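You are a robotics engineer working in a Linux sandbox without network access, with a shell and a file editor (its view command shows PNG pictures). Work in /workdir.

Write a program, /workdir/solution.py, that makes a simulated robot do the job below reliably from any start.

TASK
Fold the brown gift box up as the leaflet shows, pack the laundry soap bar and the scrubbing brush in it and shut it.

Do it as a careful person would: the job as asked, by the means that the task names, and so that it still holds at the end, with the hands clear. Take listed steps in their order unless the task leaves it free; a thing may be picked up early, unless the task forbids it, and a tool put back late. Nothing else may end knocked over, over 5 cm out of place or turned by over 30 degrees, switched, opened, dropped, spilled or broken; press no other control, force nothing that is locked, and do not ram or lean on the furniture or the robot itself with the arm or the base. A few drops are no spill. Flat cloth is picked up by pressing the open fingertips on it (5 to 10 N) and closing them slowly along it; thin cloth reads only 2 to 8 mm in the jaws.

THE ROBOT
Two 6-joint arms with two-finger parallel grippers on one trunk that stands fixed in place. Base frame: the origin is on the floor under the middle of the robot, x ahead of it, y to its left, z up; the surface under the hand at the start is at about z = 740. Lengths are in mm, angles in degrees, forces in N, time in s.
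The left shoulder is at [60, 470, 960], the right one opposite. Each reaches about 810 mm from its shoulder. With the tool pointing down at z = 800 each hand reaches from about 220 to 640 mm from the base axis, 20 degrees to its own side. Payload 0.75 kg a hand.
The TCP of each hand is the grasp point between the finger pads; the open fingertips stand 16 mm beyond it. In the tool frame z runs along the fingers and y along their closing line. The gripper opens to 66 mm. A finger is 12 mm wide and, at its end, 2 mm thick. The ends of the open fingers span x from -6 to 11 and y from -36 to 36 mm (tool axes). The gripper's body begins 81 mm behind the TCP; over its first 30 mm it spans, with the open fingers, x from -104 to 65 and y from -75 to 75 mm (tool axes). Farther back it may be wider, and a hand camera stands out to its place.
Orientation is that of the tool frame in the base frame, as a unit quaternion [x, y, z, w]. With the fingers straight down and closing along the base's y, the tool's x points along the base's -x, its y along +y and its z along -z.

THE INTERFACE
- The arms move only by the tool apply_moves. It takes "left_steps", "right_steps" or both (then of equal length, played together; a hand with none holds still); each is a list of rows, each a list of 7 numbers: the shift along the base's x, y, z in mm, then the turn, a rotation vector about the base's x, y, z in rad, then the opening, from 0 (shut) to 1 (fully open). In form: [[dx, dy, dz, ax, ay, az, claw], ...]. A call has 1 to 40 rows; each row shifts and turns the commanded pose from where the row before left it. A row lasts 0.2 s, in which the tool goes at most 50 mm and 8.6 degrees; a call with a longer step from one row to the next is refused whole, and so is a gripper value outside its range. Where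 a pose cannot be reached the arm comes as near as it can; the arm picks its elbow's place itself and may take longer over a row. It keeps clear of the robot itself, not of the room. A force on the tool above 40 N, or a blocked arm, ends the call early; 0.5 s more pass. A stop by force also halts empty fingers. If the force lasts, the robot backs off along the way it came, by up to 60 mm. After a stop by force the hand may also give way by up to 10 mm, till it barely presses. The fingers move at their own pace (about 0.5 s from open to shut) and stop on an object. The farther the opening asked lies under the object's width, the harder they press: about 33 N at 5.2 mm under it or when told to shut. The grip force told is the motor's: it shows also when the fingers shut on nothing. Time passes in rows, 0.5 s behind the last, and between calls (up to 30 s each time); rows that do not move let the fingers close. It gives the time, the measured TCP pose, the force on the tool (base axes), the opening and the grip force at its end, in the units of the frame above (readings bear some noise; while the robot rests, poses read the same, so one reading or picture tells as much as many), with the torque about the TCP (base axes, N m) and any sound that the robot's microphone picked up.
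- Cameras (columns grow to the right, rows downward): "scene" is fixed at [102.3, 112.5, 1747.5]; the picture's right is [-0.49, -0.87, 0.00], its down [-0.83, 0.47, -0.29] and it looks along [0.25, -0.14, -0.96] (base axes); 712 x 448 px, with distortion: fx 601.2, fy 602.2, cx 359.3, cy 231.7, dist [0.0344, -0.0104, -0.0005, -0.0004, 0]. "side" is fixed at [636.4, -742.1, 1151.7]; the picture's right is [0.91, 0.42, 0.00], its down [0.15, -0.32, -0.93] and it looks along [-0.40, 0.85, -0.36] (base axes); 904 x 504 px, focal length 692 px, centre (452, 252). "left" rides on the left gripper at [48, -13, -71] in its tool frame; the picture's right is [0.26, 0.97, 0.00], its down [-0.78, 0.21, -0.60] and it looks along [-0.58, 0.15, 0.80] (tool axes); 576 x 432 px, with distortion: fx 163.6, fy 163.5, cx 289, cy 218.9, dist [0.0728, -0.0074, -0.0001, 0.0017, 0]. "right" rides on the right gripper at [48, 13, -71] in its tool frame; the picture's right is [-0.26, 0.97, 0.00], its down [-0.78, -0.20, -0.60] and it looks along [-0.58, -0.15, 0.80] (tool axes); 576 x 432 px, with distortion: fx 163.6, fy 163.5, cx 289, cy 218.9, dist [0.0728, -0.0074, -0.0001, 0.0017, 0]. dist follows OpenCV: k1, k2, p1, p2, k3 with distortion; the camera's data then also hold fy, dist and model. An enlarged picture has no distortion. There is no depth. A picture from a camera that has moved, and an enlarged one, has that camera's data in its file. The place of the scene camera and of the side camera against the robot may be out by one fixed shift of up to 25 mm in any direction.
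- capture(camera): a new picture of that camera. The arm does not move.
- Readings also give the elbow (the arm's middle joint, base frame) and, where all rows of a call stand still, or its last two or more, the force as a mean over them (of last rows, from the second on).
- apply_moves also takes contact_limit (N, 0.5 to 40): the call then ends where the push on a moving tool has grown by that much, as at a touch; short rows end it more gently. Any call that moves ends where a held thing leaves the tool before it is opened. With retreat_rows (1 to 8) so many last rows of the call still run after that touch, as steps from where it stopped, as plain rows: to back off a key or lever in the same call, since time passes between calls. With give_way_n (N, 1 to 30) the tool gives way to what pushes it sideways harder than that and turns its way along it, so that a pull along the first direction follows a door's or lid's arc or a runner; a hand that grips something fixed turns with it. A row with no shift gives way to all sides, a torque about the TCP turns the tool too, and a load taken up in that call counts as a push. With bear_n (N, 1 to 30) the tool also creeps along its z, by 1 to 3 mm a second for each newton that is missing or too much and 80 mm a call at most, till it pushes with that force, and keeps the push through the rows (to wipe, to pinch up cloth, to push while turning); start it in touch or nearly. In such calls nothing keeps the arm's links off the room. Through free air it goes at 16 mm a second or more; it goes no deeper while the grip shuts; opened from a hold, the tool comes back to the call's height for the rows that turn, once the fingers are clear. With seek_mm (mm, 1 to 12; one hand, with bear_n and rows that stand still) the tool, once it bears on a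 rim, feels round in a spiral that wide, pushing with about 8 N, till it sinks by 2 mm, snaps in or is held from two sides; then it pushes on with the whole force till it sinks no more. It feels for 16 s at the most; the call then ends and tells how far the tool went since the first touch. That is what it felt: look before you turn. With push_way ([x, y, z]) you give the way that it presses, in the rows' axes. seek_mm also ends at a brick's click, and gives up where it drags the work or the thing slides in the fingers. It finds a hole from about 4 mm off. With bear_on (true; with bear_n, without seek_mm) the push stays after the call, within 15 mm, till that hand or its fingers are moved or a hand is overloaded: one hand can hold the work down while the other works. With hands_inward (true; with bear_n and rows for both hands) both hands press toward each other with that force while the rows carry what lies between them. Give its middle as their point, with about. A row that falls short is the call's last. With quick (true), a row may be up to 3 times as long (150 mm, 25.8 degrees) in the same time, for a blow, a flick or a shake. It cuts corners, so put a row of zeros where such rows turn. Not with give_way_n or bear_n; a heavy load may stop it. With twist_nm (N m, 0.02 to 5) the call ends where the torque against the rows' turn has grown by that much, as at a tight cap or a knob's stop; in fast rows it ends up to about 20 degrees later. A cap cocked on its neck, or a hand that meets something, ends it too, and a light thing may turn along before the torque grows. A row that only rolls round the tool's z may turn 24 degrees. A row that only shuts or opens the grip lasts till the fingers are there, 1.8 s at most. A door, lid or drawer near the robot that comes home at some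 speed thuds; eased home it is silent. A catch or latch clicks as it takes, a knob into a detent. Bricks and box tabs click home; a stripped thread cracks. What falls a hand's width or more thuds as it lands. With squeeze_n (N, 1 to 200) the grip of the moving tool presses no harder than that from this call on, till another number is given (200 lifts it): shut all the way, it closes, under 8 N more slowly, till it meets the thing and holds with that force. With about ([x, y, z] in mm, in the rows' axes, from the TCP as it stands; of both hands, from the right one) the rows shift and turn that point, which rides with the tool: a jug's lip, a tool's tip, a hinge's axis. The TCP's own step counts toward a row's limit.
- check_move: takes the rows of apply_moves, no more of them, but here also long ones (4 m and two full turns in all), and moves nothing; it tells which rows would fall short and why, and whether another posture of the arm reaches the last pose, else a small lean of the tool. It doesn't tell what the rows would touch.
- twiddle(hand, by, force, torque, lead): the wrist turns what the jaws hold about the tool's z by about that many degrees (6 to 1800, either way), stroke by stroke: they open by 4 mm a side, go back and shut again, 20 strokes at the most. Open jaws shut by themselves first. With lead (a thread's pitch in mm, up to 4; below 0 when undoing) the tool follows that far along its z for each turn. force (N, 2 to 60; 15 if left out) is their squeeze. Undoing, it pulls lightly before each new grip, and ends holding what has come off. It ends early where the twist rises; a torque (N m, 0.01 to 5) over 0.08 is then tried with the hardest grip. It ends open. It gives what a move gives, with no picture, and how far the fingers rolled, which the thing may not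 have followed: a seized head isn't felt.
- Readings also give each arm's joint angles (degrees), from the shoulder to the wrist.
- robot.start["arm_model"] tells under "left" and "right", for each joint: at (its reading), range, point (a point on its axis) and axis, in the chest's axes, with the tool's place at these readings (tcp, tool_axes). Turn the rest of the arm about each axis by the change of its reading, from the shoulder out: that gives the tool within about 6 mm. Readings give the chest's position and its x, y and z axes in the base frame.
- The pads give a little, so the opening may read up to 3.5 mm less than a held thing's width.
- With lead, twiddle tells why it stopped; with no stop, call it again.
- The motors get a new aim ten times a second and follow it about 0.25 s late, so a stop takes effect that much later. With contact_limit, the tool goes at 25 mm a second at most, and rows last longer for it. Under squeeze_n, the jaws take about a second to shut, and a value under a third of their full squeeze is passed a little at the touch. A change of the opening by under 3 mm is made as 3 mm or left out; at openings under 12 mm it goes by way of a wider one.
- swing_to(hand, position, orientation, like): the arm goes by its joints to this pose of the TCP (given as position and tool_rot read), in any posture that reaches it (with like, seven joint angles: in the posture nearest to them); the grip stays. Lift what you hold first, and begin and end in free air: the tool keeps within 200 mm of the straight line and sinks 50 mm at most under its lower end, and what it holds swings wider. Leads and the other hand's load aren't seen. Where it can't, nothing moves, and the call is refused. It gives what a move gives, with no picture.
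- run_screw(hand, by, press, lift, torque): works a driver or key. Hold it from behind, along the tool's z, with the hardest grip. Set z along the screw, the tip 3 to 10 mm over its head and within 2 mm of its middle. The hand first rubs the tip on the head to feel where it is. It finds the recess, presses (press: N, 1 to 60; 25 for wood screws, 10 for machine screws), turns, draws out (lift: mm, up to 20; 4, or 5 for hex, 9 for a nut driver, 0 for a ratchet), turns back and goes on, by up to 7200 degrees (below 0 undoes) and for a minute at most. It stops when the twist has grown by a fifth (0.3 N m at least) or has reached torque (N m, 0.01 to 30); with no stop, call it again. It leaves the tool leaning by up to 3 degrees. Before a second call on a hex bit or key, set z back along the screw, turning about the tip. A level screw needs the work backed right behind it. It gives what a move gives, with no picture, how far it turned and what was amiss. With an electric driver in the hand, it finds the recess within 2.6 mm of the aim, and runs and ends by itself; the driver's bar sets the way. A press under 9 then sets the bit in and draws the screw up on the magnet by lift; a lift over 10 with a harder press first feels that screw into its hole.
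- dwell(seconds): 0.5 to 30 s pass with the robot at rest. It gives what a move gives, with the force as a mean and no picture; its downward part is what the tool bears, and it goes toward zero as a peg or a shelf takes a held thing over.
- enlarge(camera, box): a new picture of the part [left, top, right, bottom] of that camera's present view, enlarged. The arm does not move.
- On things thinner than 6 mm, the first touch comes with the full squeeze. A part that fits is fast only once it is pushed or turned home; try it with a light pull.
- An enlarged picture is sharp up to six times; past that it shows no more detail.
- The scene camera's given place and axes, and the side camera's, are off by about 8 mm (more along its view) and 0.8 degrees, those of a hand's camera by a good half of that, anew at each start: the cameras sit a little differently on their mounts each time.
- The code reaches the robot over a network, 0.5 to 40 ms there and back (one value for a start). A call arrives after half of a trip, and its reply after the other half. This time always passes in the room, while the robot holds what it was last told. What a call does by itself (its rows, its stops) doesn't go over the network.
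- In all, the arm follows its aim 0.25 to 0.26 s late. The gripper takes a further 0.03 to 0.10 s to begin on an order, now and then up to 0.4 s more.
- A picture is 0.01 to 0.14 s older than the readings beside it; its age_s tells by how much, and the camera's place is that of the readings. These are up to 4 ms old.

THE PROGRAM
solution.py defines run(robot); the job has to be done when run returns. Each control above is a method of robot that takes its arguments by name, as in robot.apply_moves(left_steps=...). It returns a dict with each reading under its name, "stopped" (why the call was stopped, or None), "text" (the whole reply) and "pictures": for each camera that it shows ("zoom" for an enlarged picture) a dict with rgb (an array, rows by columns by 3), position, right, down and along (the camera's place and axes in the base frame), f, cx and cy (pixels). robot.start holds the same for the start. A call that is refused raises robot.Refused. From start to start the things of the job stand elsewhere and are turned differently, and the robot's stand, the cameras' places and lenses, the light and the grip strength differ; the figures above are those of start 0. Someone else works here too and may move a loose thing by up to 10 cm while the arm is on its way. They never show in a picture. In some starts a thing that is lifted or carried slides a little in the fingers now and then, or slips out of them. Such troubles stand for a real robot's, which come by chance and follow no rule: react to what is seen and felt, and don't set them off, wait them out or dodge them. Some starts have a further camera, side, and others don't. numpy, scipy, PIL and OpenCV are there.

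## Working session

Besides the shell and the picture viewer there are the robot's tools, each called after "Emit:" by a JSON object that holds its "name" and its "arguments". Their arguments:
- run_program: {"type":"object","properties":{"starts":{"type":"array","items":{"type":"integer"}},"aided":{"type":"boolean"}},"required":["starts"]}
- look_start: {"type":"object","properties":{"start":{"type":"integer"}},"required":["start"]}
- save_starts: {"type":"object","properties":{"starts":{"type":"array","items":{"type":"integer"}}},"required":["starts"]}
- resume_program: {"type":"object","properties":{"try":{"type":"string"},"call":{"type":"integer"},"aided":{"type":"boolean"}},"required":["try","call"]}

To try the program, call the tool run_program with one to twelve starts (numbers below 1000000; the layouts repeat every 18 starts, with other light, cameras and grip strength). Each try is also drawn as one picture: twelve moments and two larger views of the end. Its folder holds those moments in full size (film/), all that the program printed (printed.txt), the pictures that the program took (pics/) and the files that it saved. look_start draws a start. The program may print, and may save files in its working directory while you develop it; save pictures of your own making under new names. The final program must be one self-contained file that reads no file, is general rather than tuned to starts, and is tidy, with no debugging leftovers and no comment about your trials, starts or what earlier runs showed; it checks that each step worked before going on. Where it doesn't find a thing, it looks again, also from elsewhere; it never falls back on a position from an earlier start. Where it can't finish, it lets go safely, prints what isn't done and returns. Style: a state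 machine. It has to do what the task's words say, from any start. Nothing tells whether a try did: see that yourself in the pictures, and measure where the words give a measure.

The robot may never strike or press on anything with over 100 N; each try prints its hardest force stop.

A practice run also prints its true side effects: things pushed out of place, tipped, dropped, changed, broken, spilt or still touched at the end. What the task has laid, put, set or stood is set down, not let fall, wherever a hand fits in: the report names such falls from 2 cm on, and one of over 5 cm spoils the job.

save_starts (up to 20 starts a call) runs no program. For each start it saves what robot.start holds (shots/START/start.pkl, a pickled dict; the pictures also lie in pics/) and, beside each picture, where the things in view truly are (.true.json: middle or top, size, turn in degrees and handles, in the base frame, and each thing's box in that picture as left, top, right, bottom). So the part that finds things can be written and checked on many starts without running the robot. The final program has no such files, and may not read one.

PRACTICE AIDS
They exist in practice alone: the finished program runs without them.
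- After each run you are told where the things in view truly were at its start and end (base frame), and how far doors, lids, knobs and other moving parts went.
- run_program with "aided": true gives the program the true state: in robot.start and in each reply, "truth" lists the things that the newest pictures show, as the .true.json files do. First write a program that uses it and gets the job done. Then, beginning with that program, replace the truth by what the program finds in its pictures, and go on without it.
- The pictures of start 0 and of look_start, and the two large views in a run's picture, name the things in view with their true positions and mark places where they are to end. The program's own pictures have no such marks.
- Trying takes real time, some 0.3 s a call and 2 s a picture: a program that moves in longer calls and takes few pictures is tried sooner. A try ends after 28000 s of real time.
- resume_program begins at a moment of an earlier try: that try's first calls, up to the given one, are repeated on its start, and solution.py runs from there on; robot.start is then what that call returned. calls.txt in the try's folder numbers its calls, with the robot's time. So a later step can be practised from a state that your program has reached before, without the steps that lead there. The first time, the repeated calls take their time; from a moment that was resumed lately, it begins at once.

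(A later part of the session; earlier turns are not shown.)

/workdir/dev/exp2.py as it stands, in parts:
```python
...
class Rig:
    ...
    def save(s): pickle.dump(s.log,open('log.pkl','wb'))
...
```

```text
truly, parts that move: brown gift box left back ear turns from 90 (shut) to 0 (open) degrees: 0 at the start, -76 to 172 on the way, 89.5 at the end; brown gift box left side turns from 90 (shut) to 0 (open) degrees: 0 at the start, 0 to 160.6 on the way, 91.3 at the end; brown gift box left lid wing turns from 90 (shut) to 0 (open) degrees: 0 at the start, 0 to 172 on the way, 91.1 at the end; brown gift box back wall turns from 90 (shut) to 0 (open) degrees: -0 at the start, -1.5 to 90.4 on the way, 87.9 at the end; brown gift box left front ear turns from 90 (shut) to 0 (open) degrees: -0 at the start, -76.1 to 172 on the way, 89.6 at the end; brown gift box lid turns from 90 (shut) to 0 (open) degrees: 0 at the start, -0.3 to 94.7 on the way, 94.7 at the end; brown gift box front wall turns from 90 (shut) to 0 (open) degrees: -0 at the start, -0.1 to 90.5 on the way, 89.5 at the end; brown gift box wall top turns from 90 (shut) to 0 (open) degrees: -0 at the start, -0.8 to 97.3 on the way, 91.5 at the end
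The box is folded, packed and shut.

start 207: the program ran to its end; ended at 1149 s after 799 calls; force stops 0; side effects: none; picture: runs/101_start207/film.png
truly, at the start (base frame, mm): brown gift box middle [405.0, 123.0, 741.0], turned 78.0 degrees; laundry soap bar middle [567.0, -108.0, 754.0], turned -90.0 degrees; brown gift box inside top [403.0, 124.0, 743.0], turned 78.0 degrees; scrubbing brush middle [696.0, -181.0, 755.0], turned 119.0 degrees; brown gift box back wall middle [302.0, 146.0, 741.0], turned to -0.0 degrees (shut 90.0, open 0.0); brown gift box left back ear middle [279.0, 28.0, 741.0], turned to 0.0 degrees (shut 90.0, open 0.0); brown gift box lid middle [204.0, 167.0, 741.0], turned to -0.0 degrees (shut 90.0, open 0.0); brown gift box right back ear middle [330.0, 262.0, 741.0], turned to 0.0 degrees (shut 90.0, open 0.0); brown gift box left side middle [379.0, 6.0, 741.0], turned to 0.0 degrees (shut 90.0, open 0.0); brown gift box right side middle [431.0, 241.0, 741.0], turned to -0.0 degrees (shut 90.0, open 0.0); brown gift box left lid wing middle [178.0, 62.0, 741.0], turned to 0.0 degrees (shut 90.0, open 0.0); brown gift box right lid wing middle [224.0, 274.0, 741.0], turned to 0.0 degrees (shut 90.0, open 0.0); brown gift box front wall middle [508.0, 101.0, 741.0], turned to -0.0 degrees (shut 90.0, open 0.0); brown gift box lid flap middle [111.0, 188.0, 741.0], turned to 0.0 degrees (shut 90.0, open 0.0); brown gift box left front ear middle [479.0, -16.0, 741.0], turned to -0.0 degrees (shut 90.0, open 0.0); brown gift box wall top middle [539.0, 94.0, 741.0], turned to -0.0 degrees (shut 90.0, open 0.0)
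truly, at the end (base frame, mm): brown gift box middle [405.0, 34.0, 741.0], turned 153.0 degrees; laundry soap bar middle [375.0, 38.0, 757.0], turned -117.0 degrees; brown gift box inside top [404.0, 33.0, 743.0], turned 153.0 degrees; scrubbing brush middle [430.0, 14.0, 758.0], turned -115.0 degrees; brown gift box back wall middle [370.0, -35.0, 770.0], turned to 88.1 degrees (shut 90.0, open 0.0); brown gift box right back ear middle [316.0, -3.0, 770.0], turned to 89.6 degrees (shut 90.0, open 0.0); brown gift box right front ear middle [383.0, 128.0, 770.0], turned to 89.6 degrees (shut 90.0, open 0.0); brown gift box right side middle [324.0, 76.0, 770.0], turned to 89.7 degrees (shut 90.0, open 0.0); brown gift box right lid wing middle [327.0, 69.0, 773.0], turned to 92.7 degrees (shut 90.0, open 0.0); brown gift box left back ear middle [427.0, -59.0, 770.0], turned to 89.5 degrees (shut 90.0, open 0.0); brown gift box lid middle [402.0, 28.0, 795.0], turned to 94.4 degrees (shut 90.0, open 0.0); brown gift box wall top middle [439.0, 100.0, 798.0], turned to 91.2 degrees (shut 90.0, open 0.0); brown gift box front wall middle [440.0, 103.0, 770.0], turned to 89.5 degrees (shut 90.0, open 0.0); brown gift box inner wall middle [437.0, 96.0, 770.0], turned to 88.1 degrees (shut 90.0, open 0.0); brown gift box lid flap middle [435.0, 92.0, 768.0], turned to 85.4 degrees (shut 90.0, open 0.0); brown gift box left lid wing middle [479.0, -8.0, 773.0], turned to 94.2 degrees (shut 90.0, open 0.0)
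truly, parts that move: brown gift box back wall turns from 90 (shut) to 0 (open) degrees: -0 at the start, -1.4 to 90.4 on the way, 88.1 at the end; brown gift box left back ear turns from 90 (shut) to 0 (open) degrees: 0 at the start, -29.4 to 172 on the way, 89.5 at the end; brown gift box lid turns from 90 (shut) to 0 (open) degrees: -0 at the start, -0.7 to 94.4 on the way, 94.4 at the end; brown gift box right back ear turns from 90 (shut) to 0 (open) degrees: 0 at the start, -77.9 to 172 on the way, 89.6 at the end; brown gift box left side turns from 90 (shut) to 0 (open) degrees: 0 at the start, 0 to 149.3 on the way, 89.7 at the end; brown gift box right side turns from 90 (shut) to 0 (open) degrees: -0 at the start, -0 to 161.1 on the way, 89.7 at the end; brown gift box left lid wing turns from 90 (shut) to 0 (open) degrees: 0 at the start, 0 to 172 on the way, 94.2 at the end; brown gift box right lid wing turns from 90 (shut) to 0 (open) degrees: 0 at the start, 0 to 172 on the way, 92.7 at the end
The box is folded, packed and shut.
```

```bash
cd /workdir; cmp solution.py solution_final_e101.py && echo same; ls -la solution.py; for d in runs/101_start*; do echo $d $(cat $d/printed.txt); done; ls runs/101_start192 runs/101_start192/film | head -30
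python3 - <<'E'
import glob
from PIL import Image, ImageDraw
fs=sorted(glob.glob('/workdir/runs/101_start*/film.png'))
W,H=426,266
sheet=Image.new('RGB',(W*3,H*4))
for i,f in enumerate(fs):
    im=Image.open(f).convert('RGB'); w,h=im.size
    t=im.crop((w*3//4,int(h*0.4),w,int(h*0.6))).resize((W,H),Image.LANCZOS)
    ImageDraw.Draw(t).text((W-60,4),f.split('/')[-2][4:],fill='yellow')
    sheet.paste(t,(i%3*W,i//3*H))
sheet.save('/workdir/pics/ends_101.png')
E
```

```text
same
-rw-r--r-- 1 agent agent 143426 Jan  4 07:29 solution.py
runs/101_start192 The box is folded, packed and shut.
runs/101_start193 The box is folded, packed and shut.
runs/101_start194 The box is folded, packed and shut.
runs/101_start195 The box is folded, packed and shut.
runs/101_start196 The box is folded, packed and shut.
runs/101_start197 The box is folded, packed and shut.
runs/101_start198 The box is folded, packed and shut.
runs/101_start199 The box is folded, packed and shut.
runs/101_start200 The box is folded, packed and shut.
runs/101_start201 The box is folded, packed and shut.
runs/101_start202 The box is folded, packed and shut.
runs/101_start207 The box is folded, packed and shut.
runs/101_start192:
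calls.txt
film
film.png
pics
printed.txt
solution.py

runs/101_start192/film:
00_0s.png
01_28s.png
02_84s.png
03_132s.png
04_171s.png
05_258s.png
06_323s.png
07_467s.png
08_591s.png
09_865s.png
10_1019s.png
11_1151s.png
```

View /workdir/runs/101_start201/film.png

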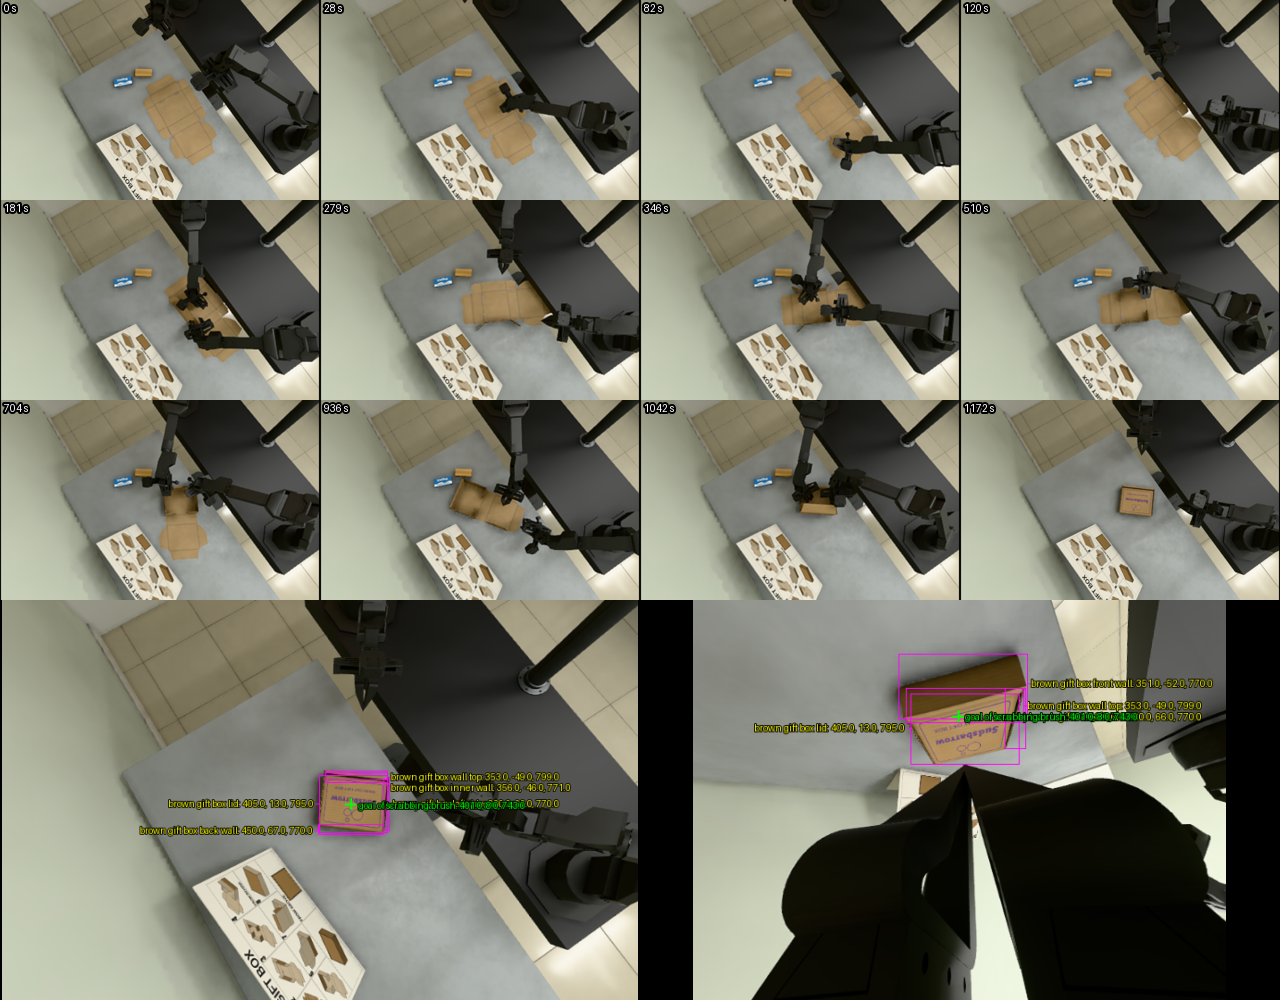

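View /workdir/pics/ends_101.png

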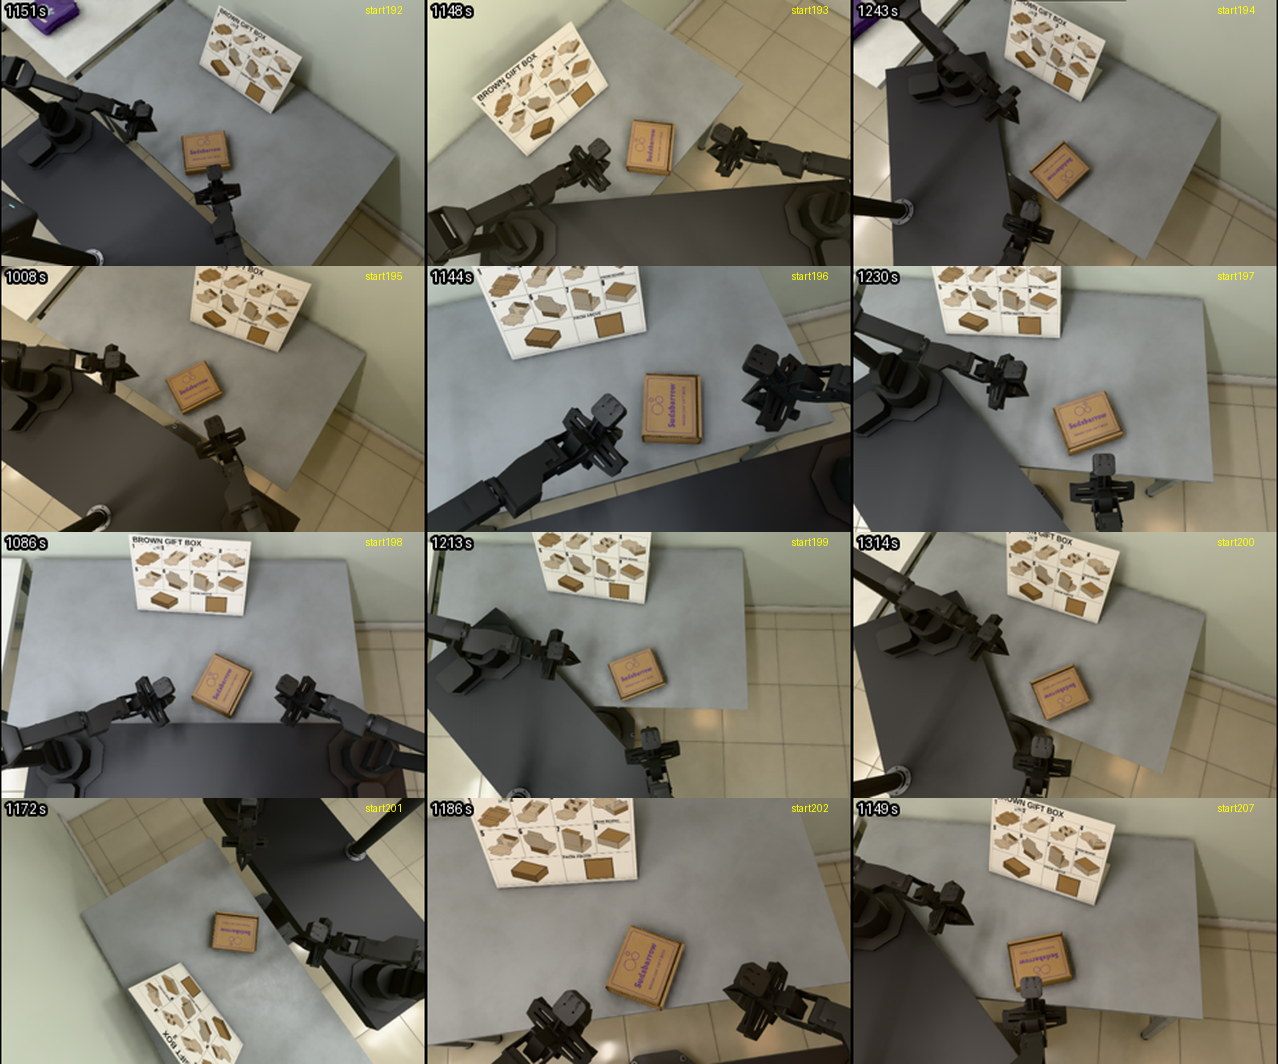

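```bash
cd /workdir && cmp solution.py runs/101_start192/solution.py && echo "solution.py is the file that was run"; head -3 runs/101_start192/calls.txt | cut -c1-200; grep -i -n 'stop\|slip\|left the' runs/101_start*/calls.txt | cut -c1-220 | head -20
```

```text
solution.py is the file that was run
1 6.9 s apply_moves
2 6.9 s capture
3 6.9 s capture
```

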